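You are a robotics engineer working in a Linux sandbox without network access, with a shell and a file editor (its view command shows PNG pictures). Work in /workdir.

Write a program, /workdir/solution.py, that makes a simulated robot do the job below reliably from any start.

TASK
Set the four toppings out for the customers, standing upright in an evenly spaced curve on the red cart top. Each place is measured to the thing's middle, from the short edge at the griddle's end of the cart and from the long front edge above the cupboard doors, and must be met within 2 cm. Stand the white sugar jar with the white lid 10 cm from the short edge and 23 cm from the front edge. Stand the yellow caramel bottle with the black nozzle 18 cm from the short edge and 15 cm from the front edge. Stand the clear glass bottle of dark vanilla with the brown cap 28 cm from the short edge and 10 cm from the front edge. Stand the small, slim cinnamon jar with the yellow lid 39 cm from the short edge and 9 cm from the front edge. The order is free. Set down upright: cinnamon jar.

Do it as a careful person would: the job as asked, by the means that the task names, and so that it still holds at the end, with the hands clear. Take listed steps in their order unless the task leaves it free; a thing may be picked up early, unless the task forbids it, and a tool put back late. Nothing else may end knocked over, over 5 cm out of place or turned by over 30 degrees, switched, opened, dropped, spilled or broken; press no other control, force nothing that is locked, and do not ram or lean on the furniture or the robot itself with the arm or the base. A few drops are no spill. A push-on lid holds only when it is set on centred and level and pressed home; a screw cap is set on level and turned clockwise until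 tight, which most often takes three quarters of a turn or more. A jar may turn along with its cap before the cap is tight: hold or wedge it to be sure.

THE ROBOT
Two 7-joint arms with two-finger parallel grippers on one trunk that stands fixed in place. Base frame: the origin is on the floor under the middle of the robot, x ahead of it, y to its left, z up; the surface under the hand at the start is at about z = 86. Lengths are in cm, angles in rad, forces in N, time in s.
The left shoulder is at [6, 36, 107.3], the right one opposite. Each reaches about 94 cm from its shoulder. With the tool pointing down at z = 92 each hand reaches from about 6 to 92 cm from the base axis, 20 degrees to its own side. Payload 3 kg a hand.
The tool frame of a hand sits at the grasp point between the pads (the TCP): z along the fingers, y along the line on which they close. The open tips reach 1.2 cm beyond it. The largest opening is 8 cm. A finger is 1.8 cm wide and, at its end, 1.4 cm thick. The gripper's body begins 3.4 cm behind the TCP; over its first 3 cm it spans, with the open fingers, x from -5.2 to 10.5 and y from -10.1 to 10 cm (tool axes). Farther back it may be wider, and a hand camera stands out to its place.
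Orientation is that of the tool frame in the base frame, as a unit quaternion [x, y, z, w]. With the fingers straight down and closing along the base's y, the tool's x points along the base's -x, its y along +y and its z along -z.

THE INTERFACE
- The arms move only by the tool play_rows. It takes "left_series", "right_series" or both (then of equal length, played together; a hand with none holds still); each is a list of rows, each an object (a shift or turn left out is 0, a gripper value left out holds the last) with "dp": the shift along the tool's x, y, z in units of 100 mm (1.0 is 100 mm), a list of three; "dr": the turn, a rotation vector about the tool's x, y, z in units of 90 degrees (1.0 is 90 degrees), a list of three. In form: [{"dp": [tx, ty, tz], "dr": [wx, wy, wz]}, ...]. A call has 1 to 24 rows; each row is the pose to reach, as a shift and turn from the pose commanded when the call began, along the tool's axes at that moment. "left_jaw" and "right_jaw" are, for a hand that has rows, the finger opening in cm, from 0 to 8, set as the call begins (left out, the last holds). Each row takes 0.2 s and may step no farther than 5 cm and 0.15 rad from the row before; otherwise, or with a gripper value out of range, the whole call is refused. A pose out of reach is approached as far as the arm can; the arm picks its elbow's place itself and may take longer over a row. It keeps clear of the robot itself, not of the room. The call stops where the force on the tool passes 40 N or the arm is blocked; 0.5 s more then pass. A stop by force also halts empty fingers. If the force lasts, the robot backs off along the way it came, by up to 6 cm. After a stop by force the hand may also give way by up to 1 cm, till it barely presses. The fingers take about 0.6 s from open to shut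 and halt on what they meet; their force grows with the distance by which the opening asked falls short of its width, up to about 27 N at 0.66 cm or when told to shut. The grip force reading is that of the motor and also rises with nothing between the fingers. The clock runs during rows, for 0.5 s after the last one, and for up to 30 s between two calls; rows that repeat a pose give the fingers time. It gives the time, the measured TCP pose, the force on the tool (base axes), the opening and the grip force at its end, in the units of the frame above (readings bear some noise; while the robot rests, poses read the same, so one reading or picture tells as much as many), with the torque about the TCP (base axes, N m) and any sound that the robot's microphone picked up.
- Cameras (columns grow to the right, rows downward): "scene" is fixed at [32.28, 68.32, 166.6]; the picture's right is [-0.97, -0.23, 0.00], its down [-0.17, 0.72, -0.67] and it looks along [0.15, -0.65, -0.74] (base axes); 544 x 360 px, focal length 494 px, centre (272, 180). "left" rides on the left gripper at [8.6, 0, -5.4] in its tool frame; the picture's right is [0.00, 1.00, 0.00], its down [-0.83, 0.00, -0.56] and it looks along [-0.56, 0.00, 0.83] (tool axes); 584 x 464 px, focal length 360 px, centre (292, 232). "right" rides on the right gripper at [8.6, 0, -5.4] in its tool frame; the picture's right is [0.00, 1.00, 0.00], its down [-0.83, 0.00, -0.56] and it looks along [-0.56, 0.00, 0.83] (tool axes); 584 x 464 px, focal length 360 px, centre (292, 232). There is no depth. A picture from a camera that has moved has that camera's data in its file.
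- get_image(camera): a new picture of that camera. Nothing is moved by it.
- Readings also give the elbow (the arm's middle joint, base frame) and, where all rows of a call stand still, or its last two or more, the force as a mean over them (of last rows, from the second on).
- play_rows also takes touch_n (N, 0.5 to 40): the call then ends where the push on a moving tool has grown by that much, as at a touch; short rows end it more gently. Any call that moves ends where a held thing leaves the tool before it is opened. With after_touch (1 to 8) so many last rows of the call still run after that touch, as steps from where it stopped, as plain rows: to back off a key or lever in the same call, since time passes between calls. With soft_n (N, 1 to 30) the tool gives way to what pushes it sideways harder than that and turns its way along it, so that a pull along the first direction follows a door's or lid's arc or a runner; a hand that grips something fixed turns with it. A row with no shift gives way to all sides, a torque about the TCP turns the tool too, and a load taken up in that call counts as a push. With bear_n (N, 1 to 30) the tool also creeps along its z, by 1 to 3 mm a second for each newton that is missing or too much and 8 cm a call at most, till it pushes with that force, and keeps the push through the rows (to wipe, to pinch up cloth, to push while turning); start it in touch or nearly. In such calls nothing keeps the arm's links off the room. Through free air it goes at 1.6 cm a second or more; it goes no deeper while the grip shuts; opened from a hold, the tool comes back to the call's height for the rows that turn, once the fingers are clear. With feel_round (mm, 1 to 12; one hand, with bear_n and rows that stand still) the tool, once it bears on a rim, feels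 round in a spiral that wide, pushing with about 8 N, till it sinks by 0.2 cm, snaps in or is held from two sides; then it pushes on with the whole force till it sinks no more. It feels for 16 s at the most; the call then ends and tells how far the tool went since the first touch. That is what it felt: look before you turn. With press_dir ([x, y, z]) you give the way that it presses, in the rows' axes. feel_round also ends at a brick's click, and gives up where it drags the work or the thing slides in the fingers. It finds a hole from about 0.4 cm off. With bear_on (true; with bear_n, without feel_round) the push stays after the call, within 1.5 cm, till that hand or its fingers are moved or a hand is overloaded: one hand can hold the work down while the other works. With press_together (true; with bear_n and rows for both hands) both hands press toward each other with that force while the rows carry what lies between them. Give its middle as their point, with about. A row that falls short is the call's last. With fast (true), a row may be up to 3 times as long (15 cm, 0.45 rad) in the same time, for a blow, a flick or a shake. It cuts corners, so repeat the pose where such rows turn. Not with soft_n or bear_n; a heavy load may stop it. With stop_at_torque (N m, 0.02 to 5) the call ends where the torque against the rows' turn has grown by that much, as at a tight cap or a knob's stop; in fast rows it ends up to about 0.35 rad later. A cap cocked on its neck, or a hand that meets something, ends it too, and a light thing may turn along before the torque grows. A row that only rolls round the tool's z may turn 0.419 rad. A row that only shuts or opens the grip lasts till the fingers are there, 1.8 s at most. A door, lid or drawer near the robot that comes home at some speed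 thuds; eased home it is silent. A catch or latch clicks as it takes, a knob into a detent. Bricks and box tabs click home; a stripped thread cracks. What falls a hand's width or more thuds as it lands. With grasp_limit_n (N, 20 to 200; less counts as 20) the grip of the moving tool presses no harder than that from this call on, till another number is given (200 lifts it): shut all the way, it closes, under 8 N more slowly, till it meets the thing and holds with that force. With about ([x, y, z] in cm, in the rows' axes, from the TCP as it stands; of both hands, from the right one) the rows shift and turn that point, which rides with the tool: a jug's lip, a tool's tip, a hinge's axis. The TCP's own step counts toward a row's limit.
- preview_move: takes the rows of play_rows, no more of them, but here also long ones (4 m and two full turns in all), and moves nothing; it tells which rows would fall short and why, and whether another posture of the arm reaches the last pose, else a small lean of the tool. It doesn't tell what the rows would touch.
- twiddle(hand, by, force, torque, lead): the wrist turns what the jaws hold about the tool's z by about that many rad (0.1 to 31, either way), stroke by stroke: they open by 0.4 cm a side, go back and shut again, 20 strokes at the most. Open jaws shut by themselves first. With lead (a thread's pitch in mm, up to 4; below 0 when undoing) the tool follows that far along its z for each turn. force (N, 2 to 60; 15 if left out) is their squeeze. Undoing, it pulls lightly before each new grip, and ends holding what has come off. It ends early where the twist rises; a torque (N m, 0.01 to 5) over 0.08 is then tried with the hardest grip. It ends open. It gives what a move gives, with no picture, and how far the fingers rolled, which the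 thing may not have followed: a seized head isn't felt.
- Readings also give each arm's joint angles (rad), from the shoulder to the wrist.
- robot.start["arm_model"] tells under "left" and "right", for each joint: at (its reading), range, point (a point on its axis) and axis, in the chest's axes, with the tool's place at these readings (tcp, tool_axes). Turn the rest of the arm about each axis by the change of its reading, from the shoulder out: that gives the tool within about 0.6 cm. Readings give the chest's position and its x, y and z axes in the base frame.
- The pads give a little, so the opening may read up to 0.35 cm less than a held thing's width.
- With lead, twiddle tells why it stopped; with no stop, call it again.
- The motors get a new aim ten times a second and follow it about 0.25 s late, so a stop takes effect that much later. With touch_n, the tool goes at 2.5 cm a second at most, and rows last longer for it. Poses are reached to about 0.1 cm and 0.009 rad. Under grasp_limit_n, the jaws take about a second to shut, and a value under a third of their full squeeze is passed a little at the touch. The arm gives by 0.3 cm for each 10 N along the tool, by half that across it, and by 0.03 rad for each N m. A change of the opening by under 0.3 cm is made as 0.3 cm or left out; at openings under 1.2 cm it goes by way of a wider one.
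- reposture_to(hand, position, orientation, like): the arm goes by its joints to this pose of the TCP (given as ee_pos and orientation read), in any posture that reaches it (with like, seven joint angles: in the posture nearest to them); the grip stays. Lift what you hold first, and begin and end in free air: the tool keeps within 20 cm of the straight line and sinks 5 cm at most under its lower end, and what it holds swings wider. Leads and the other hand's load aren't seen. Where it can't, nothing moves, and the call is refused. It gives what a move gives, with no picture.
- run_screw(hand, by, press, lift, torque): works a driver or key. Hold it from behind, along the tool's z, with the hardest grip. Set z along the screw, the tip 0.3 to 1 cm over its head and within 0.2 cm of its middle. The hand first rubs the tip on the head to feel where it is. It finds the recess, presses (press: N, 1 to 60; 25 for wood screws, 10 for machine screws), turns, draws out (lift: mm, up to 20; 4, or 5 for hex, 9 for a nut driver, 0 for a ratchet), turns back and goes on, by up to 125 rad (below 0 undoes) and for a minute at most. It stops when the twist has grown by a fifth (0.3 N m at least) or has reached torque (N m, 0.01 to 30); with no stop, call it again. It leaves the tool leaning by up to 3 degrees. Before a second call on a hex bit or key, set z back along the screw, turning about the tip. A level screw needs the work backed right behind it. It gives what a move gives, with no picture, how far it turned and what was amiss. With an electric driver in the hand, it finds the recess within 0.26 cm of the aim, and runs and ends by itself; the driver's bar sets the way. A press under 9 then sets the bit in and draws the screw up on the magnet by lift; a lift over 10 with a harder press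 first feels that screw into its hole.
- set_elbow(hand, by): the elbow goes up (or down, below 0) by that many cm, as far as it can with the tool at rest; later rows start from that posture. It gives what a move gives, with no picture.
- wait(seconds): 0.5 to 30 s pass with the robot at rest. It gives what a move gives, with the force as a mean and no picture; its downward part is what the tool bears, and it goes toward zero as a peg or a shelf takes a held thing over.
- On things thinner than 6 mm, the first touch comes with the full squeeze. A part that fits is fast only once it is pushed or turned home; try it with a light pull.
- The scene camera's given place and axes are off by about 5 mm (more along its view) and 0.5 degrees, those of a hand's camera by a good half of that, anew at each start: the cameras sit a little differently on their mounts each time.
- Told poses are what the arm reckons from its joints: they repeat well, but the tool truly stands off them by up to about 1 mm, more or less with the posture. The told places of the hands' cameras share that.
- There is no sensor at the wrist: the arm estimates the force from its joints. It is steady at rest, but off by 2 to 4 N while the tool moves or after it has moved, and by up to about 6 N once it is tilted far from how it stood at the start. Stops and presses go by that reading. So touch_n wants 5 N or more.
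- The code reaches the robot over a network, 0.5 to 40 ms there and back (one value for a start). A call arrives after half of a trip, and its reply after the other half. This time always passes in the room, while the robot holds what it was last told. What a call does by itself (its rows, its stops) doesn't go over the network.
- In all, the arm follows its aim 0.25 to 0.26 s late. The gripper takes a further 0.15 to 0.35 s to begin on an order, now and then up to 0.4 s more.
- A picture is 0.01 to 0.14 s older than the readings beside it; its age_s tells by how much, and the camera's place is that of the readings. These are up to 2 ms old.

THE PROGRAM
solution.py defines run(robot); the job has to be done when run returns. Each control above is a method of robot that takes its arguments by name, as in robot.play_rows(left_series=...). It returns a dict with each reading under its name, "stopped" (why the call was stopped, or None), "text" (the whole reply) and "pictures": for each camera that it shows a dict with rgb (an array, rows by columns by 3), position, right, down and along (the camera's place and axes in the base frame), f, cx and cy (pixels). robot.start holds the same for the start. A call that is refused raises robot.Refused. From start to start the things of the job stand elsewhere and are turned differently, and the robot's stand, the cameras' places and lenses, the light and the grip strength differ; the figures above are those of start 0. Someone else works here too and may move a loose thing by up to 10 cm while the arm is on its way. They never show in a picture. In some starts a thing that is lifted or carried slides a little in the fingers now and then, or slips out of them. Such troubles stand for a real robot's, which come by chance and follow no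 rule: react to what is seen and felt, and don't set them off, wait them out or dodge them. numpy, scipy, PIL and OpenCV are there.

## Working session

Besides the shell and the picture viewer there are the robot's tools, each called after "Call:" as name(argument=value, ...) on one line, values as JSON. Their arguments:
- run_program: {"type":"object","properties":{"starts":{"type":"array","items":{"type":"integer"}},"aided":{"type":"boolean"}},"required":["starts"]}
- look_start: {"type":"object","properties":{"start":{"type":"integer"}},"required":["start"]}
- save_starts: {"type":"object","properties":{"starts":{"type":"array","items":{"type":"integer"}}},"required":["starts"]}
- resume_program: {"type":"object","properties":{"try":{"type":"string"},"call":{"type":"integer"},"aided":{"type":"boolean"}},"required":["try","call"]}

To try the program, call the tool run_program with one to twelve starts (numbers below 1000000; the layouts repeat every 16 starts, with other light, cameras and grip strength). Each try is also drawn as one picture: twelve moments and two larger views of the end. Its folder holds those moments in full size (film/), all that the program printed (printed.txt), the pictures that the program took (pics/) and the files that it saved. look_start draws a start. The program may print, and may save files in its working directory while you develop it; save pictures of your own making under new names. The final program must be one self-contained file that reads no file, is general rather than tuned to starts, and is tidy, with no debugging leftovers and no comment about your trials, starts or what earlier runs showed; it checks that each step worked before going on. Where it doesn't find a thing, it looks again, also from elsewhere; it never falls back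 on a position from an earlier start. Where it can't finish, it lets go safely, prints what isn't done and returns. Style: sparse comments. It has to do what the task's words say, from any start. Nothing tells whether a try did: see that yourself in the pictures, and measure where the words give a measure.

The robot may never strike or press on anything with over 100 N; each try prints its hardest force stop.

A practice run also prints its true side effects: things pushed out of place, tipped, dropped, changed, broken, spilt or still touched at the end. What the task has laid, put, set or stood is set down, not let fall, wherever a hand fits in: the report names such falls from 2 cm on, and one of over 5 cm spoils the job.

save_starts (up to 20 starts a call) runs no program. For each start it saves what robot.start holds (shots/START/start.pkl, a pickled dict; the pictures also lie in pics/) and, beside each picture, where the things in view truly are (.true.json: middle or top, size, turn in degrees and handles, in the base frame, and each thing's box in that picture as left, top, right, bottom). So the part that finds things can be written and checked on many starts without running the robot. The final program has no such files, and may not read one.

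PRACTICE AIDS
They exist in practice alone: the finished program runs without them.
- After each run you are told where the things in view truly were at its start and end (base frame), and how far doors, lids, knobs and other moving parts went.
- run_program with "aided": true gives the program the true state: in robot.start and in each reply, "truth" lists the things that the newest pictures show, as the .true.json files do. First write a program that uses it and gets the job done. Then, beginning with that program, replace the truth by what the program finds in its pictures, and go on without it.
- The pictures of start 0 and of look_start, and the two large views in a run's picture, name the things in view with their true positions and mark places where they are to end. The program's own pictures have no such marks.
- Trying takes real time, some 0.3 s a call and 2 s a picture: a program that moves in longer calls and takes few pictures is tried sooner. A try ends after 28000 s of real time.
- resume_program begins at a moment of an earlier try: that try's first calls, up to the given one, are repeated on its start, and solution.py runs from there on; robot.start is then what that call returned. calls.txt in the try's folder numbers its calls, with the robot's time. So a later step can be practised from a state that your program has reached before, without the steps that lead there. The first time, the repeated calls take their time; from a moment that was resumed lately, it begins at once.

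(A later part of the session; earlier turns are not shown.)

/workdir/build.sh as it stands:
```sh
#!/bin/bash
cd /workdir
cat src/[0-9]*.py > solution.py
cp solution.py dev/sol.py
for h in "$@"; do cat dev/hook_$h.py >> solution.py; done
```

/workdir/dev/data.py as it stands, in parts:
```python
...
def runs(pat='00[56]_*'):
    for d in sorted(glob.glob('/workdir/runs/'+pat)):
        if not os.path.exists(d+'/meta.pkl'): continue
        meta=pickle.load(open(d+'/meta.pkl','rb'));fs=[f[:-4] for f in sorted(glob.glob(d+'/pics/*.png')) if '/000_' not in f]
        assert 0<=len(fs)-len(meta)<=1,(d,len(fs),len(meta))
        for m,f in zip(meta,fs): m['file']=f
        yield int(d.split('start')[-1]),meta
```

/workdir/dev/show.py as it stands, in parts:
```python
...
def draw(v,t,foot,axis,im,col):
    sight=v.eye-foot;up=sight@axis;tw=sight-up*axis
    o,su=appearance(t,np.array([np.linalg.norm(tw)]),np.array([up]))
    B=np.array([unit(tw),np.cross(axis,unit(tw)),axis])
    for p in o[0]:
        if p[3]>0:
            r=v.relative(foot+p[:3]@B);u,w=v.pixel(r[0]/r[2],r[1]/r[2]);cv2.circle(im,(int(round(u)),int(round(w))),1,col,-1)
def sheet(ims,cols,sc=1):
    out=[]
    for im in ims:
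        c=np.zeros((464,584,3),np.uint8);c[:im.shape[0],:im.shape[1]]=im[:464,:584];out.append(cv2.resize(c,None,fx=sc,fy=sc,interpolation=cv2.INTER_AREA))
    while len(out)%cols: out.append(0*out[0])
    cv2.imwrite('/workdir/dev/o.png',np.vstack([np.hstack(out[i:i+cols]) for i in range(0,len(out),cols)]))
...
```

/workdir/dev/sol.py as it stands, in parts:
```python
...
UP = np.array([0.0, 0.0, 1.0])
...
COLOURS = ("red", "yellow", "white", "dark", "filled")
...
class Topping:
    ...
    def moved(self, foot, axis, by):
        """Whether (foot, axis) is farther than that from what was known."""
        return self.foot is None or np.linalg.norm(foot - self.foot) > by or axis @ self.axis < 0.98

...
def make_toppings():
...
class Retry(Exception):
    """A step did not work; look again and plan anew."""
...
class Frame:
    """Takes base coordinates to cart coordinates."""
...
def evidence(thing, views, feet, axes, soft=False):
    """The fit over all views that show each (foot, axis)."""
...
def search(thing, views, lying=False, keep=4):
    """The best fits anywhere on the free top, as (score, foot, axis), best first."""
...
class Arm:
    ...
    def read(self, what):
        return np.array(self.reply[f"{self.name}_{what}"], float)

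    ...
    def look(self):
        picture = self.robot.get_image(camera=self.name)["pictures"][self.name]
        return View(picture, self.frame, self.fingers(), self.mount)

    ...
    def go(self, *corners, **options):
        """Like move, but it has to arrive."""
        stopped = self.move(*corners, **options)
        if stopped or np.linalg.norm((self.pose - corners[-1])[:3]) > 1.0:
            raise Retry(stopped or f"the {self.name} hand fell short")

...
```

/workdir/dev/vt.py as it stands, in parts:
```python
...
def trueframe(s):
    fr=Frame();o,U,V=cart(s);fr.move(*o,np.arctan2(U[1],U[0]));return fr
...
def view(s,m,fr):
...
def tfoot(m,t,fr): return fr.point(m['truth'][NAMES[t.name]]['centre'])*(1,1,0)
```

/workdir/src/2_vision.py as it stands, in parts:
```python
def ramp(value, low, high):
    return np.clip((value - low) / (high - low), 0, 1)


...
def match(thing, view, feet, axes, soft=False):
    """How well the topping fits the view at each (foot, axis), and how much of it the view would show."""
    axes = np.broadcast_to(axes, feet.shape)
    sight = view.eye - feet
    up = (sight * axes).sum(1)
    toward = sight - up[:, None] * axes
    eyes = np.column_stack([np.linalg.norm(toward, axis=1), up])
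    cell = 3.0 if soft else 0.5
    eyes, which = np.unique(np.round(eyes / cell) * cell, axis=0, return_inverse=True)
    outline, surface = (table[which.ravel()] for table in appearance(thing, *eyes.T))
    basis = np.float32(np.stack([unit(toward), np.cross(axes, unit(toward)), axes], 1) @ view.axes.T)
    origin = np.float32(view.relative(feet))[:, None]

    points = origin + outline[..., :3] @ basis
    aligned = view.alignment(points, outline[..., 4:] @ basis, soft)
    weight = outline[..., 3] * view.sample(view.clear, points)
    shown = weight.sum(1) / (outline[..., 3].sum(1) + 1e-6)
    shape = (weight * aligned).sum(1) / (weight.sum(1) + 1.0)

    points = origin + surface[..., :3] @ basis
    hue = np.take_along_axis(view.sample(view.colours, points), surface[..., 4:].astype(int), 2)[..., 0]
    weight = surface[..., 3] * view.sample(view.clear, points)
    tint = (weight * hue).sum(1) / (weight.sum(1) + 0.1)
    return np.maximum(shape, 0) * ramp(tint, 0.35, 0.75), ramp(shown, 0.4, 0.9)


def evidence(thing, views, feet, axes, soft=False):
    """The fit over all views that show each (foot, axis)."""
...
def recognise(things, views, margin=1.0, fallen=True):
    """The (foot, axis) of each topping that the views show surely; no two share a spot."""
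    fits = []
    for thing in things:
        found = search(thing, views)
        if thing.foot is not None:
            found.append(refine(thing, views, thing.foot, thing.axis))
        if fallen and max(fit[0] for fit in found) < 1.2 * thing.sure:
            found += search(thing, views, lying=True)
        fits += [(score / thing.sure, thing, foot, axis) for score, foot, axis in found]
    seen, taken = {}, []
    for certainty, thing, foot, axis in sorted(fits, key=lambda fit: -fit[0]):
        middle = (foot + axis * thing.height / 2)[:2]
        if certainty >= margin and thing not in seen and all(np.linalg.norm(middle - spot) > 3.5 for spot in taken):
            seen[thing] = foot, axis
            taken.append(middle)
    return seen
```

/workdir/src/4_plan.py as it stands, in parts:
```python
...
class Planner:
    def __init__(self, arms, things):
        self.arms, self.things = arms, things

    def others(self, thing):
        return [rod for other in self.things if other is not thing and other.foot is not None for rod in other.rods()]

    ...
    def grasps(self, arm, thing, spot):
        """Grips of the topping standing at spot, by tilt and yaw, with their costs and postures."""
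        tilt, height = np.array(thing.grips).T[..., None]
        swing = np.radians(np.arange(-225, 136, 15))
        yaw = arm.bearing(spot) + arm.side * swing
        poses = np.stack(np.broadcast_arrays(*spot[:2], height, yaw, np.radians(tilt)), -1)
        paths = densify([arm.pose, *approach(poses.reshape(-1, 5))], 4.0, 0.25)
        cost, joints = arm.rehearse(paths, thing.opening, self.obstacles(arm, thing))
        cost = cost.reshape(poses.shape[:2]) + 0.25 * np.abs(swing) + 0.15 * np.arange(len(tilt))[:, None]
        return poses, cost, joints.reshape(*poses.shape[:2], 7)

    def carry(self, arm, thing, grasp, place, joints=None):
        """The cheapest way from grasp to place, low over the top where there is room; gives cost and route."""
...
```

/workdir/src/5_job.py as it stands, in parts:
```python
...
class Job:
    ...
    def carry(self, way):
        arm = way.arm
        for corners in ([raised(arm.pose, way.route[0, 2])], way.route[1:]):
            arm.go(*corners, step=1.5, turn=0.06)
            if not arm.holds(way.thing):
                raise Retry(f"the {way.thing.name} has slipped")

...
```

```bash
cd /workdir && cat src/5_job.py; cat dev/hook_log.py; ls; ls dev
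```

```text
WORK_MIDDLE = np.array([27.0, 24.0, 5.0])
FIRST_LOOKS = ((36.0, 22.0, 49.0, 0.0, -0.3), (36.0, 36.0, 49.0, 0.5, -0.2), (28.0, 22.0, 49.0, 0.0, -0.6))
MAIN_SPOTS = ((18.0, 16.0), (46.0, 14.0), (12.0, 42.0))
FURTHER_SPOTS = ((66.0, 14.0), (28.0, 30.0), (11.0, 58.0))
MAX_ROUNDS = 30


def camera_pose(eye, target, yaw):
    """The pose that puts the hand camera at eye, pitched toward target."""
    sight = np.asarray(target, float) - eye
    ahead = sight[0] * np.cos(yaw) + sight[1] * np.sin(yaw)
    pose = np.array([*eye, yaw, np.arctan2(ahead, -sight[2]) - CAMERA_LEAN])
    return shifted(pose, -CAMERA_PLACE @ tool_axes(pose))


def rest_pose(arm):
    """Swung out of the other arm's way, with the camera on the work."""
    bearing = arm.bearing(WORK_MIDDLE) + 0.75 * arm.side
    eye = arm.shoulder + (31 * np.cos(bearing), 31 * np.sin(bearing), 23)
    sight = WORK_MIDDLE - eye
    return camera_pose(eye, WORK_MIDDLE, bearing + wrap(np.arctan2(sight[1], sight[0]) - bearing))


class Job:
    def __init__(self, robot):
        self.robot, self.frame = robot, Frame()
        self.arms = [Arm(robot, name, self.frame) for name in ("left", "right")]
        self.things = make_toppings()
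        self.planner = Planner(self.arms, self.things)

    def rest(self, busy=None):
        """Swing all arms but the busy one out of the way."""
        for arm in self.arms:
            pose = rest_pose(arm)
            if arm is busy or np.linalg.norm(arm.pose - pose) < 3:
                continue
            route = self.planner.route(arm, pose)
            if route is None or arm.move(*route):
                arm.move(raised(arm.pose), in_front(raised(arm.pose)), pose, step=2.0, touch_n=12)
            if np.linalg.norm(arm.pose[:3] - pose[:3]) < 10:
                arm.straighten()

    def look_at(self, spot):
        """A list with the view of a spot from as nearly overhead as a hand gets, or an empty one."""
        target = np.array([*spot, 0.0])
        arms = sorted(self.arms, key=lambda arm: abs(np.linalg.norm(arm.shoulder[:2] - spot) - 50))
        for lean, arm, swing in itertools.product((0.15, 0.45, 0.7), arms, (0.0, 0.6, -0.6)):
            yaw = arm.bearing(spot) + swing
            eye = target + 42 * (UP - np.tan(lean) * np.array([np.cos(yaw), np.sin(yaw), 0]))
            self.rest(busy=arm)
            route = self.planner.route(arm, camera_pose(eye, target, yaw), limit=3.0)
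            if route is not None and not arm.move(*route):
                return [arm.look()]
        return []

    def find_cart(self):
        """Lay the frame on the cart's corner; gives the views taken on the way."""
        views = []
        for pose in FIRST_LOOKS:
            for arm in self.arms:
                arm.move(np.multiply(pose, (1, arm.side, 1, arm.side, 1)))
                views.append(arm.look())
            corner = find_corner(views)
            if corner is not None:
                break
        else:
            raise Unfinished("the red cart top was not found")
        self.frame.move(*corner)
        for count, spot in enumerate(MAIN_SPOTS + FURTHER_SPOTS, 1):
            views += self.look_at(spot)
            for reach in (9.0, 4.0, 2.0):
                fit = fit_corner(views, reach)
                if fit is not None:
                    self.frame.move(*fit)
            if fit is not None and count >= len(MAIN_SPOTS):
                return views
        raise Unfinished("the edges of the cart top could not be measured")

    def survey(self, spots=(), views=()):
        """Find the toppings anew: from over the spots, from rest, and from elsewhere while one is missing."""
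        views = [*views, *(view for spot in spots for view in self.look_at(spot))]
        self.rest()
        views += [arm.look() for arm in self.arms]
        others = [spot for spot in MAIN_SPOTS + FURTHER_SPOTS if spot not in spots]
        while True:
            seen = recognise(self.things, views, fallen=len(views) > 3)
            missing = [thing for thing in self.things if thing not in seen]
            if not missing or not others:
                break
            if missing[0].foot is not None:
                others.sort(key=lambda spot: -np.linalg.norm(missing[0].foot[:2] - spot))
            views += self.look_at(others.pop())
        self.rest()
        for thing in self.things:
            if thing not in seen:
                thing.foot = None
            elif thing.moved(*seen[thing], by=0.7):
                thing.foot, thing.axis = seen[thing]

    def confirm(self, thing, view):
        """Measure a topping from close by; it has to be about where it was expected."""
        score, foot, axis = refine(thing, [view], thing.foot, thing.axis, 1.8)
        if score < 0.9 * thing.sure:
            raise Retry(f"the {thing.name} is not where it was expected")
        strayed = thing.moved(foot, axis, by=1.2)
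        thing.foot, thing.axis = foot, axis
        if strayed:
            raise Retry(f"the {thing.name} stands a little off")

    def pick(self, way):
        arm, thing = way.arm, way.thing
        height = way.place[2]
        front, overhead, look, ready, grasp = approach(way.grasp)
        arm.go(front, overhead, jaw=thing.opening)
        seen = recognise(self.things, [each.look() for each in self.arms], margin=1.25, fallen=False)
        for other, place in seen.items():
            if other.foot is not None and other.upright and other.moved(*place, by=2.0):
                raise Retry(f"the {other.name} has been moved")
        arm.go(look)
        for pose in (ready, grasp):
            self.confirm(thing, arm.look())
            arm.go(shifted(pose, thing.foot + height * thing.axis - grasp[:3]), step=1.0, touch_n=10)
        arm.set_jaw(0)
        if not arm.holds(thing):
            raise Retry(f"the fingers did not close on the {thing.name}")

    def carry(self, way):
        arm = way.arm
        for corners in ([raised(arm.pose, way.route[0, 2])], way.route[1:]):
            arm.go(*corners, step=1.5, turn=0.06)
            if not arm.holds(way.thing):
                raise Retry(f"the {way.thing.name} has slipped")

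    def let_go(self, way):
        """Set down what is between the fingers, where it is or else where it came from, and draw back."""
        arm, thing = way.arm, way.thing
        if arm.shut:
            arm.set_jaw(0)
            below = shifted(arm.pose, (way.place[2] - arm.pose[2]) * UP)
            foot = below[:3] * (1, 1, 0)
            if abs(below[4] - way.place[4]) < 0.1 and self.planner.room(thing, foot, self.planner.others(thing)) > -1:
                thing.foot, thing.axis = foot, UP
            elif arm.gap > 0.3:
                below = way.grasp
                arm.move(raised(below, arm.pose[2]), step=1.5, turn=0.06)
            if arm.gap > 0.3 and arm.pose[2] > below[2] + 0.3:
                arm.set_down(below)
            arm.set_jaw(thing.opening)
            if arm.gap < thing.opening - 0.5:
                arm.set_jaw(8)
        if arm.pose[2] < thing.height + 4:
            arm.move(backed(arm.pose, READY_BACK), step=1.5)

    def transfer(self, way):
        try:
            self.pick(way)
            self.carry(way)
        finally:
            self.let_go(way)
        way.arm.go(backed(way.place, LOOK_BACK), step=2.5)
        self.confirm(way.thing, way.arm.look())

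    def work(self):
        self.survey(views=self.find_cart())
        idle = 0
        for _ in range(MAX_ROUNDS):
            if all(thing.placed for thing in self.things):
                return
            way = self.planner.next_transfer([t for t in self.things if t.foot is not None and not t.placed])
            idle = 0 if way else idle + 1
            if idle > 2:
                raise Unfinished("no safe move is left")
            try:
                if way is None:
                    raise Retry("nothing in sight can be moved")
                self.transfer(way)
                thorough = all(thing.placed for thing in self.things)
            except (Retry, self.robot.Refused) as trouble:
                print(f"Looking again: {trouble}")
                thorough = True
            self.survey(MAIN_SPOTS if thorough else ())


def run(robot):
    job = Job(robot)
    try:
        job.work()
    except (Unfinished, robot.Refused) as trouble:
        print(f"Stopping: {trouble}")
    for thing in job.things:
        if thing.foot is None:
            print(f"NOT DONE: the {thing.name} was not found")
        else:
            print(f"{'Done' if thing.placed else 'NOT DONE'}: the {thing.name} {'stands' if thing.upright else 'lies'} "
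                  f"{thing.foot[0]:.1f} cm from the short edge and {thing.foot[1]:.1f} cm from the front edge")


import pickle, time, traceback
NAMES={'sugar jar':'sugar jar','caramel bottle':'caramel sauce bottle','vanilla bottle':'vanilla bottle','cinnamon jar':'cinnamon jar'}
LOG=open('log.txt','w');META=[];TRUE={};JOBS=[];TAG=['first']
np.set_printoptions(precision=2,suppress=True,linewidth=200)
def log(*a): print(*a,file=LOG,flush=True)
def true_mid(t): return JOBS[0].frame.point(TRUE[NAMES[t.name]]['centre']) if NAMES[t.name] in TRUE else np.full(3,np.nan)
def err(t,foot,axis): return np.linalg.norm((foot+axis*t.height/2-true_mid(t))[:2])
class Spy:
    def __init__(s,r): s.r=r;s.eat(r.start,True)
    def __getattr__(s,k): return getattr(s.r,k)
    def eat(s,r,quiet=False):
        for t in r.get('truth',[]):
            o=TRUE.get(t['name']);TRUE[t['name']]=t
            if o and (t['name'] in NAMES.values() or t['name'] in('ladle','paper tray','wrapped napkin pack','red syrup cap','yellow oil cap')) and (np.linalg.norm(np.subtract(o['centre'],t['centre'])[:2])>0.25 or abs(o.get('tilt',0)-t.get('tilt',0))>2):
                log('    TRUE',t['name'],JOBS[0].frame.point(o['centre']),'->',JOBS[0].frame.point(t['centre']),'tilt',t.get('tilt'))
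    def get_image(s,camera):
        r=s.r.get_image(camera=camera);s.eat(r)
        META.append(dict(tag=TAG[0],cam=camera,truth=dict(TRUE),fresh=[t['name'] for t in r.get('truth',[])],frame=(JOBS[0].frame.origin,JOBS[0].frame.yaw),replies=[{k:v for k,v in a.reply.items() if k not in('pictures','truth')} for a in JOBS[0].arms]))
        return r
    def play_rows(s,**k):
        try: r=s.r.play_rows(**k)
        except s.r.Refused as e: log('REFUSED',e);raise
        n='left' if 'left_series' in k else 'right'
        log('  mv',n[0],r['t'],len(k[n+'_series']),{a:b for a,b in k.items() if 'series' not in a} or '',JOBS[0].frame.point(r[n+'_ee_pos']),'gap',r[n+'_finger_gap'],r[n+'_contact_force'],[l[:150] for l in r['text'].split('\n') if not l.startswith(('left_','right_','chest','t:'))and 'allow' not in l] or '')
        return r
    def reposture_to(s,**k):
        r=s.r.reposture_to(**k);log('  reposture',k['hand'],r['t'],r['stopped']);return r
def wrapm(cls,name,before=None,after=None):
    f=getattr(cls,name)
    def g(*a,**k):
        if before: before(*a,**k)
        r=f(*a,**k)
        if after: after(r,*a,**k)
        return r
    setattr(cls,name,g)
wrapm(Job,'__init__',before=lambda j,r:JOBS.insert(0,j))
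wrapm(Job,'find_cart',after=lambda r,j:log('frame',j.frame.origin,np.degrees(j.frame.yaw).round(2),'views',len(r),[a.mount for a in j.arms]))
wrapm(Job,'look_at',before=lambda j,s:TAG.insert(0,'spot'),after=lambda r,j,s:log(' look_at',s,[v.eye for v in r]))
wrapm(Job,'survey',before=lambda j,*a,**k:TAG.insert(0,'survey'))
wrapm(Job,'pick',before=lambda j,w:TAG.insert(0,'pick '+w.thing.name))
wrapm(Job,'let_go',before=lambda j,w:TAG.insert(0,'done '+w.thing.name))
def _c(j,t,v):
    sc,f,a=refine(t,[v],t.foot,t.axis,1.8);log(' confirm',t.name[:3],f'{sc:.2f}',f[:2],f'e{err(t,f,a):.2f}')
wrapm(Job,'confirm',before=_c)
wrapm(Planner,'next_transfer',after=lambda m,p,w:log('PLAN',*((m.thing.name,m.arm.name,round(m.cost,1),m.grasp,m.place,m.route[1]) if m else ['none'])))
_rec=recognise
def recognise(things,views,**k):
    t0=time.process_time();r=_rec(things,views,**k)
    log(' seen',len(views),k,*[f'{t.name[:3]} {evidence(t,views,r[t][0][None],r[t][1])[0]:.2f}{"" if r[t][1][2]>.9 else " LYING"} e{err(t,*r[t]):.1f}' if t in r else t.name[:3]+' -' for t in things],f'{time.process_time()-t0:.0f}s')
    return r
_run=run
def run(robot):
    try: _run(Spy(robot))
    except Exception: print(traceback.format_exc()[-700:])
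    pickle.dump(META,open('meta.pkl','wb'))
build.sh
dev
pics
runs
shots
solution.py
src
start0
a.png
a.txt
b.png
b.txt
common.py
data.py
f1.py
f2.py
f3.py
fitprof.py
hook_aided.py
hook_log.py
kin0.py
kin1.py
m_left_0.png
m_left_1.png
m_left_2.png
m_left_3.png
m_right_0.png
m_right_1.png
m_right_2.png
m_right_3.png
m_scene_0.png
m_scene_1.png
m_scene_2.png
m_scene_3.png
mont.py
o.png
plantest.py
prof.py
pt.sh
sheet.py
show.py
sol.py
sum.py
truth.py
v1.py
v2.py
v3.py
v4.py
v5.py
vt.py
```

```bash
cd /workdir && cat dev/data.py dev/vt.py dev/v3.py dev/show.py dev/sum.py dev/v5.py; ls runs; ls runs/009_start49* | head -30
```

```text
from common import *
import glob,os
def runs(pat='00[56]_*'):
    for d in sorted(glob.glob('/workdir/runs/'+pat)):
        if not os.path.exists(d+'/meta.pkl'): continue
        meta=pickle.load(open(d+'/meta.pkl','rb'));fs=[f[:-4] for f in sorted(glob.glob(d+'/pics/*.png')) if '/000_' not in f]
        assert 0<=len(fs)-len(meta)<=1,(d,len(fs),len(meta))
        for m,f in zip(meta,fs): m['file']=f
        yield int(d.split('start')[-1]),meta
import sys,time
from data import *
from sol import *
from plantest import Fake,NAMES
np.set_printoptions(precision=2,suppress=True,linewidth=200)
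def trueframe(s):
    fr=Frame();o,U,V=cart(s);fr.move(*o,np.arctan2(U[1],U[0]));return fr
_F={};_M={}
def view(s,m,fr):
    hid=()
    if m['cam']!='scene':
        if s%16 not in _F: _F[s%16]=Fake(s%16)
        if (s%16,m['cam']) not in _F: _F[s%16,m['cam']]=Arm(_F[s%16],m['cam'],fr)
        a=_F[s%16,m['cam']];a.frame=fr;a.reply=m['replies'][m['cam']=='right'];hid=a.fingers()
        d=m['file'].rsplit('/',1)[0];k=(d,m['cam'])
        if k not in _M: _M[k]=find_mount(View(load(d+f"/000_{m['cam']}"),fr),8.0)
        return View(load(m['file']),fr,hid,_M[k])
    return View(load(m['file']),fr,hid)
def tfoot(m,t,fr): return fr.point(m['truth'][NAMES[t.name]]['centre'])*(1,1,0)
from vt import *
T={t.name:t for t in make_toppings()}
rows={}
for s,meta in runs():
    tf=trueframe(s)
    for m in meta:
        tag,_,name=m['tag'].partition(' ')
        if tag not in('look','ready','at','done') or m['cam']=='scene': continue
        t=T[name]
        if NAMES[name] not in m['fresh']: print('notfresh',s,m['tag'])
        v=view(s,m,tf);tr=tfoot(m,t,tf)
        a=Arm(_F[s%16],m['cam'],tf) if False else None
        sc,f,_=refine(t,[v],tr+(0.5,-0.4,0),UP,1.5)
        r=m['replies'][m['cam']=='right'];ax=tf.vector(Rotation.from_quat(r[m['cam']+'_orientation']).as_matrix().T)
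        y=ax[1];x=np.cross(y,UP);tilt=np.degrees(np.arctan2(-ax[0][2],-ax[2][2]))
        # score of wrong spots
        w=max(refine(t,[v],tr+d*np.array([np.cos(k),np.sin(k),0]),UP,1.5)[0] for k in np.arange(0,6.2,1.05) for d in (4.5,))
        sh=match(t,v,tr[None],UP)[1][0]
        rows.setdefault((name[:3],tag),[]).append((s,sc,w,(f-tr)@x,(f-tr)@y))
for k in sorted(rows): a=np.array(rows[k]);print(k,'sc',np.sort(a[:,1])[:3],'false',a[:,2].max().round(2),'x',a[:,3],'y',np.abs(a[:,4]).max().round(2))
from vt import *
def draw(v,t,foot,axis,im,col):
    sight=v.eye-foot;up=sight@axis;tw=sight-up*axis
    o,su=appearance(t,np.array([np.linalg.norm(tw)]),np.array([up]))
    B=np.array([unit(tw),np.cross(axis,unit(tw)),axis])
    for p in o[0]:
        if p[3]>0:
            r=v.relative(foot+p[:3]@B);u,w=v.pixel(r[0]/r[2],r[1]/r[2]);cv2.circle(im,(int(round(u)),int(round(w))),1,col,-1)
def sheet(ims,cols,sc=1):
    out=[]
    for im in ims:
        c=np.zeros((464,584,3),np.uint8);c[:im.shape[0],:im.shape[1]]=im[:464,:584];out.append(cv2.resize(c,None,fx=sc,fy=sc,interpolation=cv2.INTER_AREA))
    while len(out)%cols: out.append(0*out[0])
    cv2.imwrite('/workdir/dev/o.png',np.vstack([np.hstack(out[i:i+cols]) for i in range(0,len(out),cols)]))
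if __name__=='__main__':
    T={t.name:t for t in make_toppings()};ims=[]
    want=[int(x) for x in sys.argv[1].split(',')];nm=sys.argv[2];tags=sys.argv[3].split(',')
    for s,meta in runs():
        if s not in want: continue
        tf=trueframe(s)
        for m in meta:
            tag,_,name=m['tag'].partition(' ')
            if tag in tags and name.startswith(nm) and m['cam']!='scene':
                v=view(s,m,tf);im=(255*(v.picture['rgb'][:,:,::-1]/255)**0.7).astype('uint8').copy()
                draw(v,T[name],tfoot(m,T[name],tf),UP,im,(0,255,0));cv2.putText(im,f'{s} {tag}',(5,20),0,0.7,(0,255,0),2);ims.append(im)
    sheet(ims,len(tags),float(sys.argv[4]))
import sys,glob,re,numpy as np
from common import *
for d in sorted(glob.glob('/workdir/runs/'+sys.argv[1]+'*')):
    s=int(d.split('start')[-1]);L=open(d+'/log.txt').read().split('\n');out=[];cur=None;held=False;mins={};es=[0]
    for l in L:
        w=l.split()
        if not w: continue
        if w[0]=='frame':
            n=[float(x) for x in re.findall(r'-?\d+\.?\d*',l)];o,U,V=cart(s);e=tocart(s,n[:2])-(.5,-.5)
            out.append(f'F({e[0]:.1f},{e[1]:.1f},{n[3]-np.degrees(np.arctan2(U[1],U[0])):.1f}) v{n[4]:.0f}')
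        elif w[0]=='PLAN': cur=w[1][:3];held=False;out.append('|'+cur+(f' {w[3][0]}{float(w[4]):.0f}' if len(w)>3 else ''))
        elif w[0]=='mv':
            if "jaw': 0.0" in l: held=True
            if "['" in l or '["' in l:
                if "'touch_n': 5" in l and 'changed by as much' in l: continue
                out.append('!'+l[max(l.find("['"),l.find('["')):][:90])
        elif w[0]=='TRUE' and not (held and w[1][:3]==cur and l.endswith('tilt 0')): out.append('*'+' '.join(w[1:]))
        elif w[0]=='confirm':
            mins[w[1]]=min(mins.get(w[1],9),float(w[2]));es.append(float(w[-1][1:]))
        elif w[0]=='seen':
            e=[float(x) for x in re.findall(r' e(\d+\.\d)',l)]
            if 'margin' not in l and ' -' in l: out.append('miss'+w[1]+','.join(re.findall(r'(\w+) -',l)))
            if max(e+[0])>0.7 or 'LYING' in l: out.append('?'+l)
        elif w[0]=='look_at' and l.endswith('[]'): out.append('noview'+w[1])
        elif w[0]=='REFUSED': out.append(l[:120])
    print(s,*out,mins,f'emax{max(es):.1f}')
from vt import *
along, across = np.arange(3.0, 75.0, 0.5), np.arange(-3, 3, 0.04)
for s,meta in runs('00[89]_*'):
    tf=trueframe(s);tf.move(.55,-.48,0);out=[]
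    for m in meta[:8]:
        if m['cam']=='scene': continue
        v=view(s,m,tf)
        for edge in (0,1):
            if v.eye[edge]>-8: continue
            points = np.zeros((len(along), len(across), 3))
            points[..., edge], points[..., 1 - edge] = across, along[:, None]
            rel=v.relative(points);rise = ndimage.gaussian_filter1d(v.sample(v.rosy, rel), 3, order=1)
            red, clear = v.sample(v.colours[..., 0], rel), v.sample(v.clear, rel);R=[];Q=[]
            rr=ndimage.gaussian_filter1d(red,3,order=1)
            for i,k in enumerate(rr.argmax(1)):
                if 15<k<len(across)-15 and clear[i,k-15:k+15].min()>.99 and red[i,k+10]-red[i,k-10]>.6: R.append(across[k]);Q.append(across[rise[i].argmax()])
            if len(R)>20: a=np.median(R);out.append(f'e{edge} {v.eye[edge]:.0f}: t={a/(v.eye[edge]-a)*v.eye[2]:.1f} q{np.median(Q):.1f}')
    print(s,*out,sep=' | ')
002_start1
003_start0
003_start6
004_start0
005_start0
005_start1
005_start2
006_start19
006_start20
006_start22
006_start23
006_start25
006_start27
006_start30
007_start33
007_start36
008_start35
008_start37
008_start38
008_start39
008_start40
008_start41
008_start42
008_start43
009_start44
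009_start45
009_start46
009_start47
009_start48
009_start49
009_start50
009_start58
calls.txt
film
film.png
log.txt
meta.pkl
pics
printed.txt
solution.py
```

```bash
cd /workdir && grep -v "  mv" runs/009_*49*/log.txt | head -50; cat dev/plantest.py dev/pt.sh; nproc
```

```text
  reposture left 10.9 None
 look_at (18.0, 16.0) [array([18.38,  9.75, 42.4 ])]
 look_at (46.0, 14.0) [array([41.27,  9.85, 42.48])]
 look_at (12.0, 42.0) [array([12.06, 35.76, 42.34])]
frame [ 19.35 -17.49  86.  ] -90.1 views 5 [array([-0.04, -0.08, -0.12]), array([ 0.4 ,  0.26, -0.32])]
  reposture right 24.5 None
 seen 7 {'fallen': True} sug 0.58 e0.2 car 0.68 e0.1 van 0.54 e0.2 cin 0.77 e0.1 2s
PLAN cinnamon jar right 5.4 [25.72 17.27  9.2   1.34 -0.52] [39.    9.    9.2   1.88 -0.52] [32.36 13.13 12.2   1.61 -0.52]
 seen 2 {'margin': 1.25, 'fallen': False} sug - car 0.31 e0.2 van - cin 0.68 e0.2 1s
 confirm cin 0.67 [25.64 17.27] e0.19
 confirm cin 0.66 [25.64 17.3 ] e0.17
    TRUE cinnamon jar [25.78 17.39  5.  ] -> [38.9   9.12  5.  ] tilt 0
 confirm cin 0.65 [38.87  9.04] e0.08
 seen 2 {'fallen': False} sug 0.38 e0.1 car 0.48 e0.1 van - cin 0.65 e0.2 1s
 look_at (46.0, 14.0) [array([41.19,  9.92, 42.4 ])]
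 seen 3 {'fallen': False} sug 0.38 e0.1 car 0.48 e0.1 van 0.51 e0.2 cin 0.64 e0.2 1s
PLAN caramel bottle right 2.9 [ 7.77 27.67 11.9   1.04 -0.79] [18.   15.   11.9   1.07 -0.79] [16.98 16.27 14.9   1.06 -0.79]
 seen 2 {'margin': 1.25, 'fallen': False} sug - car 0.52 e0.2 van - cin - 1s
 confirm car 0.52 [ 7.66 27.67] e0.23
 confirm car 0.69 [ 7.74 27.67] e0.15
    TRUE caramel sauce bottle [ 7.86 27.76  6.1 ] -> [18.19 15.18  6.1 ] tilt 0
 confirm car 0.52 [17.97 15.1 ] e0.23
 seen 2 {'fallen': False} sug 0.41 e0.2 car 0.49 e0.2 van - cin 0.66 e0.2 1s
 look_at (46.0, 14.0) [array([41.19,  9.93, 42.39])]
 seen 3 {'fallen': False} sug 0.41 e0.2 car 0.53 e0.3 van 0.52 e0.2 cin 0.71 e0.2 1s
PLAN sugar jar right 4.3 [10.89 57.07 13.    2.73  0.  ] [10.   23.   13.    3.11  0.  ] [10.09 26.41 16.    3.07  0.  ]
 seen 2 {'margin': 1.25, 'fallen': False} sug 0.72 e0.1 car - van - cin - 1s
 confirm sug 0.74 [10.93 57.11] e0.16
 confirm sug 0.52 [10.84 57.11] e0.17
    TRUE sugar jar [10.91 57.27  6.8 ] -> [ 9.97 22.97  6.8 ] tilt 0
 confirm sug 0.77 [ 9.92 22.84] e0.14
 seen 2 {'fallen': False} sug 0.50 e0.1 car 0.48 e0.2 van - cin 0.69 e0.2 1s
 look_at (46.0, 14.0) [array([41.12,  9.88, 42.37])]
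 seen 3 {'fallen': False} sug 0.50 e0.1 car 0.50 e0.3 van 0.51 e0.2 cin 0.70 e0.2 1s
PLAN vanilla bottle right 4.8 [49.84  6.95 14.7   0.57 -0.52] [28.   10.   14.7   0.66 -0.52] [40.58 20.36 17.7   0.62 -0.52]
 seen 2 {'margin': 1.25, 'fallen': False} sug - car 0.41 e32.6 van - cin 0.67 e0.3 1s
 look_at (18.0, 16.0) [array([17.49,  9.72, 42.46])]
 look_at (46.0, 14.0) [array([41.23,  9.74, 42.25])]
 look_at (12.0, 42.0) [array([12.14, 35.61, 42.32])]
 seen 5 {'fallen': True} sug 0.67 e0.2 car 0.63 e0.2 van 0.50 e0.3 cin 0.68 e0.2 2s
PLAN vanilla bottle right 4.8 [49.84  6.95 14.7   0.57 -0.52] [28.   10.   14.7   0.66 -0.52] [40.58 20.36 17.7   0.62 -0.52]
 seen 2 {'margin': 1.25, 'fallen': False} sug - car 0.36 e32.6 van - cin 0.67 e0.2 1s
 look_at (18.0, 16.0) [array([17.46,  9.86, 42.34])]
 look_at (46.0, 14.0) [array([41.34,  9.75, 42.32])]
 look_at (12.0, 42.0) [array([11.91, 35.68, 42.23])]
 seen 5 {'fallen': True} sug 0.64 e0.2 car 0.68 e0.2 van 0.52 e0.2 cin 0.78 e0.2 2s
PLAN vanilla bottle right 4.8 [49.84  6.95 14.7   0.57 -0.52] [28.   10.   14.7   0.66 -0.52] [40.58 20.36 17.7   0.62 -0.52]
 seen 2 {'margin': 1.25, 'fallen': False} sug - car 0.39 e32.6 van - cin 0.67 e0.2 1s
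 look_at (18.0, 16.0) [array([17.52,  9.72, 42.26])]
 look_at (46.0, 14.0) [array([41.31, 10.  , 42.41])]
import sys,time
from common import *
import sol
from sol import *
NAMES={'sugar jar':'sugar jar','caramel bottle':'caramel sauce bottle','vanilla bottle':'vanilla bottle','cinnamon jar':'cinnamon jar'}
class Fake:
    class Refused(Exception): pass
    def __init__(s,n): s.start=start(n)
    def preview_move(s,**k): return {'text':'ok'}
def goto(arm,*corners):
    path=densify([arm.pose,*corners],4,0.12)
    c,q=arm.rehearse(path[:,None],8,[])
    _,_,tcp,ax=arm.forward(q);R=Rotation.from_euler('z',arm.frame.yaw)
    arm.reply=dict(arm.reply);n=arm.name
    arm.reply[n+'_joint angles']=q[0];arm.reply[n+'_ee_pos']=R.apply(tcp[0])+arm.frame.origin
    arm.reply[n+'_orientation']=(R*Rotation.from_matrix(ax[0].T)).as_quat();arm.base_yaw=path[-1,3]+arm.frame.yaw
    return c[0]
def elbow_up(arm):
    q=arm.joints[None];pose=arm.pose
    for k in range(60):
        P,S,tcp,ax=arm.forward(q);J=np.concatenate([np.cross(S,tcp[:,None]-P)/100,S],2)[0]
        n=np.linalg.svd(J.T)[2][-1];g=np.cross(S[0,:3],P[0,3]-P[0,:3])[:,2]@n[:3]
        q=arm.rehearse(pose[None,None],8,[],q+np.clip(g*.03,-.08,.08)*n)[1]
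        if abs(g)<.1: break
    arm.reply[arm.name+'_joint angles']=q[0]
def setup(s):
    rb=Fake(s%16);fr=Frame();arms=[Arm(rb,n,fr) for n in ('left','right')]
    for a in arms: goto(a,np.array([36,22*a.side,49,0,-0.3]))
    o,U,V=cart(s);fr.move(*o,np.arctan2(U[1],U[0]))
    things=make_toppings();T=truth(s%16)
    for t in things: t.foot=np.r_[tocart(s,T[NAMES[t.name]]['centre']),0];t.axis=UP
    P=Planner(arms,things)
    for a in arms: goto(a,*P.route(a,rest_pose(a)));elbow_up(a);a.q0=a.joints
    return arms,things,P
def shove(P,t,rng):
    while True:
        a=rng.uniform(0,7);f=t.foot+rng.uniform(4,10)*np.array([np.cos(a),np.sin(a),0])
        if f[:2].min()>3 and P.room(t,f,P.others(t))>0.5: t.foot=f;return
if __name__=='__main__':
  for s in range(int(sys.argv[1]),int(sys.argv[2])):
    arms,things,P=setup(s);t0=time.time();out=[]
    if s>=16:
        rng=np.random.default_rng(s);t=things[rng.integers(4)];shove(P,t,rng);out.append(f'[{t.name[:3]}@{t.foot[0]:.0f},{t.foot[1]:.0f}]')
    for k in range(8):
        w=[t for t in things if not t.placed]
        if not w: break
        m=P.next_transfer(w)
        if m is None: out.append('NOPLAN '+str([t.name for t in w]));break
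        rods=P.obstacles(m.arm,m.thing);pa=densify([m.grasp,*m.route,m.place],1,.1)
        cl=[hand_clearance(densify(approach(m.grasp),1,.1),m.thing.opening,rods).min(),hand_clearance(pa,m.thing.grip_width,rods).min(),hand_clearance(densify(approach(m.place),1,.1),m.thing.opening,rods).min(),P.room(m.thing,pa[:,:3]-m.grasp[2]*UP,rods).min()]
        goto(m.arm,*approach(m.grasp),*m.route,*approach(m.place)[::-1]);m.thing.foot=np.r_[m.place[:2],0]
        r=P.route(m.arm,rest_pose(m.arm))
        if r is None: out.append('NOHOME'+str(m.arm.joints.round(2)));r=[rest_pose(m.arm)]
        goto(m.arm,*r);m.arm.reply[m.arm.name+'_joint angles']=m.arm.q0
        out.append(f"{m.thing.name[:3]}{'' if m.thing.placed else '-ASIDE'} {m.arm.name[0]} c{m.cost:.0f} {'pcdr'[np.argmin(cl)]}{min(cl):.1f} t{np.degrees(m.grasp[4]):.0f}"+(f" H{m.route[0,2]-m.grasp[2]:.0f}" if m.route[0,2]-m.grasp[2]>4 else ''))
    print(s,' | '.join(out),f'{time.time()-t0:.0f}s',flush=True)
export OMP_NUM_THREADS=1 OPENBLAS_NUM_THREADS=1; cd /workdir/dev; m=$((($1+$2)/2)); (python3 plantest.py $1 $m > a.txt 2>&1 & python3 plantest.py $m $2 > b.txt 2>&1; wait); cat a.txt b.txt
2
```

```bash
cd /workdir/dev && cat > v6.py <<'E'
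from show import *
T={t.name:t for t in make_toppings()}
for s,meta in runs('009_start49'):
    tf=trueframe(s);ims=[]
    ms=[m for m in meta if m['tag']=='pick vanilla bottle'][:2]
    vs=[view(s,m,tf) for m in ms]
    for t in T.values():
        r=search(t,vs);print(t.name,[(round(a,2),b[:2].round(1)) for a,b,c in r], 'true',tfoot(ms[0],t,tf), evidence(t,vs,tfoot(ms[0],t,tf)[None],UP))
    for v in vs:
        im=v.picture['rgb'][:,:,::-1].copy();r=search(T['caramel bottle'],vs)[0];draw(v,T['caramel bottle'],r[1],UP,im,(0,255,0));ims.append(im)
    sheet(ims,2)
E
python3 v6.py
```

```text
sugar jar [(np.float64(0.34), array([10.2, 22.3])), (np.float64(0.19), array([ 6.5, 21.6])), (np.float64(0.16), array([67.3, 13.6])), (np.float64(0.13), array([12.7, 22.6]))] true [10.5 22.3  0. ] [0.32]
caramel bottle [(np.float64(0.41), array([50.1,  6. ])), (np.float64(0.2), array([18.5, 14.4])), (np.float64(0.07), array([63.7, 12.5])), (np.float64(0.05), array([66.5, 13. ]))] true [18.7 14.5  0. ] [0.17]
vanilla bottle [(np.float64(0.61), array([50.3,  6.2])), (np.float64(0.23), array([ 3.9, 21.2])), (np.float64(0.2), array([ 9.9, 21.7])), (np.float64(0.16), array([12.8, 14.7]))] true [50.5  6.3  0. ] [0.25]
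cinnamon jar [(np.float64(0.67), array([39.2,  8.3])), (np.float64(0.15), array([15.7, 14.4])), (np.float64(0.13), array([64. , 13.5])), (np.float64(0.13), array([70.2, 12.6]))] true [39.4  8.4  0. ] [0.41]
```

View /workdir/dev/o.png

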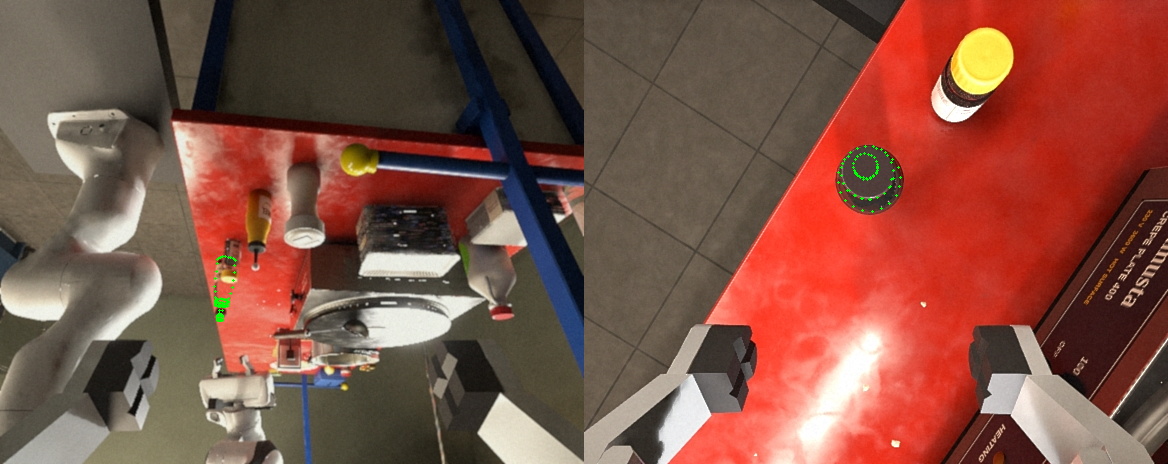

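```bash
cd /workdir && python3 - <<'E'
import re
p='src/2_vision.py';s=open(p).read()
s=s.replace("""    tint = (weight * hue).sum(1) / (weight.sum(1) + 0.1)
    return np.maximum(shape, 0) * ramp(tint, 0.35, 0.75), ramp(shown, 0.4, 0.9)
""","""    tint = (weight * hue).sum(1) / (weight.sum(1) + 0.1)
    weight *= surface[..., 4] == COLOURS.index("yellow")
    yellow = ((weight * hue).sum(1) + 0.01) / (weight.sum(1) + 0.01)
    return np.maximum(shape, 0) * ramp(tint, 0.35, 0.75) * ramp(yellow, 0.1, 0.4), ramp(shown, 0.4, 0.9)
""")
s=s.replace("""        fits += [(score / thing.sure, thing, foot, axis) for score, foot, axis in found]
    seen, taken = {}, []
    for certainty, thing, foot, axis in sorted(fits, key=lambda fit: -fit[0]):
        middle = (foot + axis * thing.height / 2)[:2]
        if certainty >= margin and thing not in seen and all(np.linalg.norm(middle - spot) > 3.5 for spot in taken):
""","""        fits += [(*fit, thing) for fit in found if fit[0] >= margin * thing.sure]
    seen, taken = {}, []
    for _, foot, axis, thing in sorted(fits, key=lambda fit: -fit[0]):
        middle = (foot + axis * thing.height / 2)[:2]
        if thing not in seen and all(np.linalg.norm(middle - spot) > 3.5 for spot in taken):
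""")
open(p,'w').write(s)
E
./build.sh log; cd dev; cat > v7.py <<'E'
# replay of all recognise calls (by log) on logged runs
from vt import *
import re
for s,meta in runs(sys.argv[1]):
    d=meta[0]['file'].rsplit('/',2)[0]
    fr=Frame();fr.origin,fr.yaw=meta[-1]['frame'];out=[]
    things=make_toppings();k=0;n=0
    while k<len(meta) and n<14:
        m=meta[k];tag=m['tag'].split()[0]
        if (tag=='pick' and meta[k-1]['tag']!=m['tag']) or (tag=='survey' and meta[k-1]['tag']!='survey'):
            vs=[view(s,x,fr) for x in meta[k:k+2]];n+=1
            for t in things: t.foot=tfoot(meta[k+1],t,fr);t.axis=UP
            r=recognise(things,vs,margin=1.25 if tag=='pick' else 1,fallen=False);o=''
            for t in things:
                if t not in r: o+='-'
                elif np.linalg.norm(r[t][0]-t.foot)>0.8: o+=f'[{t.name[:3]} e{np.linalg.norm(r[t][0]-t.foot):.1f}]'
                else: o+='+'
                f=max([a/t.sure for a,b,c in search(t,vs) if np.linalg.norm(b-t.foot)>1.5]+[0])
                if f>0.9: o+=f'({t.name[:3]} {f:.2f})'
            out.append(tag[0]+o)
        k+=1
    print(s,*out,flush=True)
E
export OMP_NUM_THREADS=1 OPENBLAS_NUM_THREADS=1; (python3 v7.py '008_*' > a.txt 2>&1 & python3 v7.py '009_*' > b.txt 2>&1; wait); cat a.txt b.txt; python3 v3.py | cut -c1-70
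```

```text
35 s++++ p++(car 0.90)++ s++++ p-+-(van 0.91)- s++++ p++-- s++++ p++(car 0.91)-+
37 s++++ p--++ s++++ p+++(van 0.91)+ s++++ p++-- s++++ p++-+
38 s++++ p--++ s++++ p--++ s++++ p-+-+ p-+-- s++++ p++-+
39 s++++ p++-+ s++++ p++-- s++++ p+++-(cin 0.98) p+++-(cin 1.03) s++++ p++(car 0.98)++
40 s++++ p++-+ s++++ p+++- s++++ p++-- s++++ p++++
41 s++++ p++-(van 0.95)+ s++++ p-++(van 0.94)- s++++ p-+-- s++++ p++++
42
43 s++++ p++++ s++++ p-++(van 0.93)+ p-+++ s++++ p-+++(cin 1.21) s++++ p++++
44 s++++ p+++(van 1.14)+ s++++ p++-(van 1.08)+ s++++ p++-- s++++ p++++
45 s++++ p++++ s++++ p++++ s++++ p-+++ s++++ p++++
46 s++++ p+++-(cin 0.90) s++++ p--++ s++++ p-+++ s++++ p++++ s++++ p++++
47 s++++ p++-(van 0.91)+ s++++ p+++(van 0.91)- s++++ p++-- s++++ p++++
48 s-+++ p-++(van 1.12)+ s-+++ p-+++ s-+++ p-+++ s-+++ p++++
49 s++-+ p-+-+ s++-+ p-+-- s++-+ p+--- s++-+ p--++ p--++ p--++ p--++ p--++ p--++ p--++
50 s++++ p++-+ s++++ p-++(van 0.94)+(cin 0.99) s++++ p-+++ s++++ p++++
58 s++-+ p++--(cin 1.01) s++-+ p---+ s++++ p-++(van 0.97)+ s++++ p++++
('car', 'at') sc [0.39 0.42 0.46] false 0.05 x [-0.09 -0.06  0.09 -0.0
('car', 'done') sc [0.48 0.48 0.49] false 0.02 x [-0.05  0.09 -0.04 -0
('car', 'look') sc [0.48 0.49 0.49] false 0.07 x [-0.   -0.04  0.17 -0
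('car', 'ready') sc [0.68 0.69 0.7 ] false 0.0 x [-0.01 -0.01  0.12 -0
('cin', 'at') sc [0.39 0.42 0.44] false 0.21 x [0.26 0.17 0.15 0.76 0.
('cin', 'done') sc [0.55 0.57 0.59] false 0.25 x [ 0.02 -0.04  0.16 -0
('cin', 'look') sc [0.59 0.6  0.63] false 0.25 x [ 0.06 -0.03  0.13  0
('cin', 'ready') sc [0.56 0.57 0.58] false 0.32 x [ 0.15  0.07  0.09  
('sug', 'at') sc [0.02 0.08 0.12] false 0.18 x [-0.03 -0.13  0.76  2.0
('sug', 'done') sc [0.55 0.75 0.78] false 0.22 x [-0.14 -0.23  0.03  0
('sug', 'look') sc [0.56 0.66 0.7 ] false 0.22 x [-0.15 -0.23 -0.01  0
('sug', 'ready') sc [0.43 0.54 0.58] false 0.2 x [-0.11 -0.29 -0.01  0
('van', 'at') sc [0.43 0.44 0.45] false 0.29 x [-0.13  0.08  0.22 -0.0
('van', 'done') sc [0.41 0.54 0.57] false 0.3 x [-0.19  0.16  0.05 -0.
('van', 'look') sc [0.51 0.53 0.55] false 0.32 x [-0.22  0.19  0.16 -0
('van', 'ready') sc [0.47 0.47 0.48] false 0.32 x [-0.22  0.09  0.16 -
```

```bash
cd /workdir && python3 - <<'E'
p='src/4_plan.py';s=open(p).read()
s=s.replace("""        self.arms, self.things = arms, things

""","""        self.arms, self.things = arms, things
        self.failed = []

""")
s=s.replace("""0.15 * np.arange(len(tilt))[:, None]
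        return poses""","""0.15 * np.arange(len(tilt))[:, None]
        for way in self.failed:
            cost += 2 * (way.arm is arm) * np.exp(-(((poses - way.grasp) / (3, 3, 3, 0.3, 0.2)) ** 2).sum(-1))
        return poses""")
open(p,'w').write(s)
p='src/5_job.py';s=open(p).read()
s=s.replace("""        self.planner = Planner(self.arms, self.things)
""","""        self.planner = Planner(self.arms, self.things)
        self.doubts = {thing: [] for thing in self.things}
""")
s=s.replace("""    def pick(self, way):
""","""    def watch(self):
        \"\"\"Check from where the hands are that no topping has been moved; the same doubt is raised only once.\"\"\"
        seen = recognise(self.things, [arm.look() for arm in self.arms], margin=1.25, fallen=False)
        for thing, (foot, axis) in seen.items():
            if thing.moved(foot, axis, by=2.0) and all(np.linalg.norm(foot - spot) > 2 for spot in self.doubts[thing]):
                self.doubts[thing].append(foot)
                raise Retry(f"the {thing.name} seems to have been moved")

    def pick(self, way):
""")
a=s.index("        seen = recognise(self.things, [each.look()");b=s.index("        arm.go(look)")
s=s[:a]+"        self.watch()\n"+s[b:]
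s=s.replace("""            raise Retry(f"the fingers did not close on the {thing.name}")
""","""            raise Retry(f"the fingers did not close on the {thing.name}")
        self.watch()
""")
s=s.replace("""        try:
            self.pick(way)
            self.carry(way)
""","""        try:
            self.planner.failed.append(way)
            self.pick(way)
            self.planner.failed.pop()
            self.carry(way)
""")
open(p,'w').write(s)
E
./build.sh log; cat runs/009_start44/printed.txt; cat dev/common.py
```

```text
Done: the sugar jar stands 10.0 cm from the short edge and 23.0 cm from the front edge
Done: the caramel bottle stands 18.3 cm from the short edge and 15.0 cm from the front edge
Done: the vanilla bottle stands 28.1 cm from the short edge and 9.7 cm from the front edge
Done: the cinnamon jar stands 39.3 cm from the short edge and 8.8 cm from the front edge
import json,pickle,numpy as np,cv2
def start(s): return pickle.load(open(f'/workdir/shots/{s}/start.pkl','rb'))
def truth(s):
    T={}
    for c in ['scene','left','right']:
        for t in json.load(open(f'/workdir/shots/{s}/pics/000_{c}.true.json'))['things']:
            T.setdefault(t['name'],t)
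    return T
def cart(s):
    t=truth(s%16)['paper tray']; a=np.radians(t['yaw']+86)
    V=np.array([np.cos(a),np.sin(a)]);U=np.array([np.sin(a),-np.cos(a)])
    return np.array(t['centre'][:2])-22.7*U-45.4*V,U,V
def tocart(s,p):
    o,U,V=cart(s);d=np.array(p)[...,:2]-o
    return np.stack([d@U,d@V],-1)
def tobase(s,p):
    o,U,V=cart(s);p=np.array(p,float)
    return np.concatenate([o+p[...,:1]*U+p[...,1:2]*V,p[...,2:]],-1)
def proj(c,P):
    d=np.array(P,float)-np.array(c['position']);z=d@np.array(c['along'])
    return np.stack([c['cx']+c['f']*(d@np.array(c['right']))/z,c['cy']+c['f']*(d@np.array(c['down']))/z],-1),z
def ray(c,p):
    return np.array(c['along'])+(p[0]-c['cx'])/c['f']*np.array(c['right'])+(p[1]-c['cy'])/c['f']*np.array(c['down'])
def load(f):
    c=json.load(open(f+'.json'));c={k:np.array(v) if isinstance(v,list) else v for k,v in c.items()}
    c['rgb']=cv2.imread(f+'.png')[:,:,::-1].copy();return c
def rect(c,O,A,B,ar,br,ppc=30,grid=True):
    a=np.arange(ar[0],ar[1],1/ppc);b=np.arange(br[1],br[0],-1/ppc)
    P=np.array(O)+a[None,:,None]*np.array(A)+b[:,None,None]*np.array(B)
    q,z=proj(c,P);im=cv2.remap(c['rgb'][:,:,::-1].copy(),q[...,0].astype('f'),q[...,1].astype('f'),cv2.INTER_CUBIC)
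    im=(255*(im/255)**0.7).astype('uint8')
    if grid:
        for x in range(int(np.ceil(ar[0])),int(ar[1])):
            for y in range(int(np.ceil(br[0])),int(br[1])+1):
                cv2.circle(im,(int((x-ar[0])*ppc),int((br[1]-y)*ppc)),1,(0,255,0) if x else (255,255,0),-1)
        for y in range(int(br[0]),int(br[1]),2): cv2.putText(im,str(y),(0,int((br[1]-y)*ppc)+4),0,0.4,(0,255,0),1)
    return im
```

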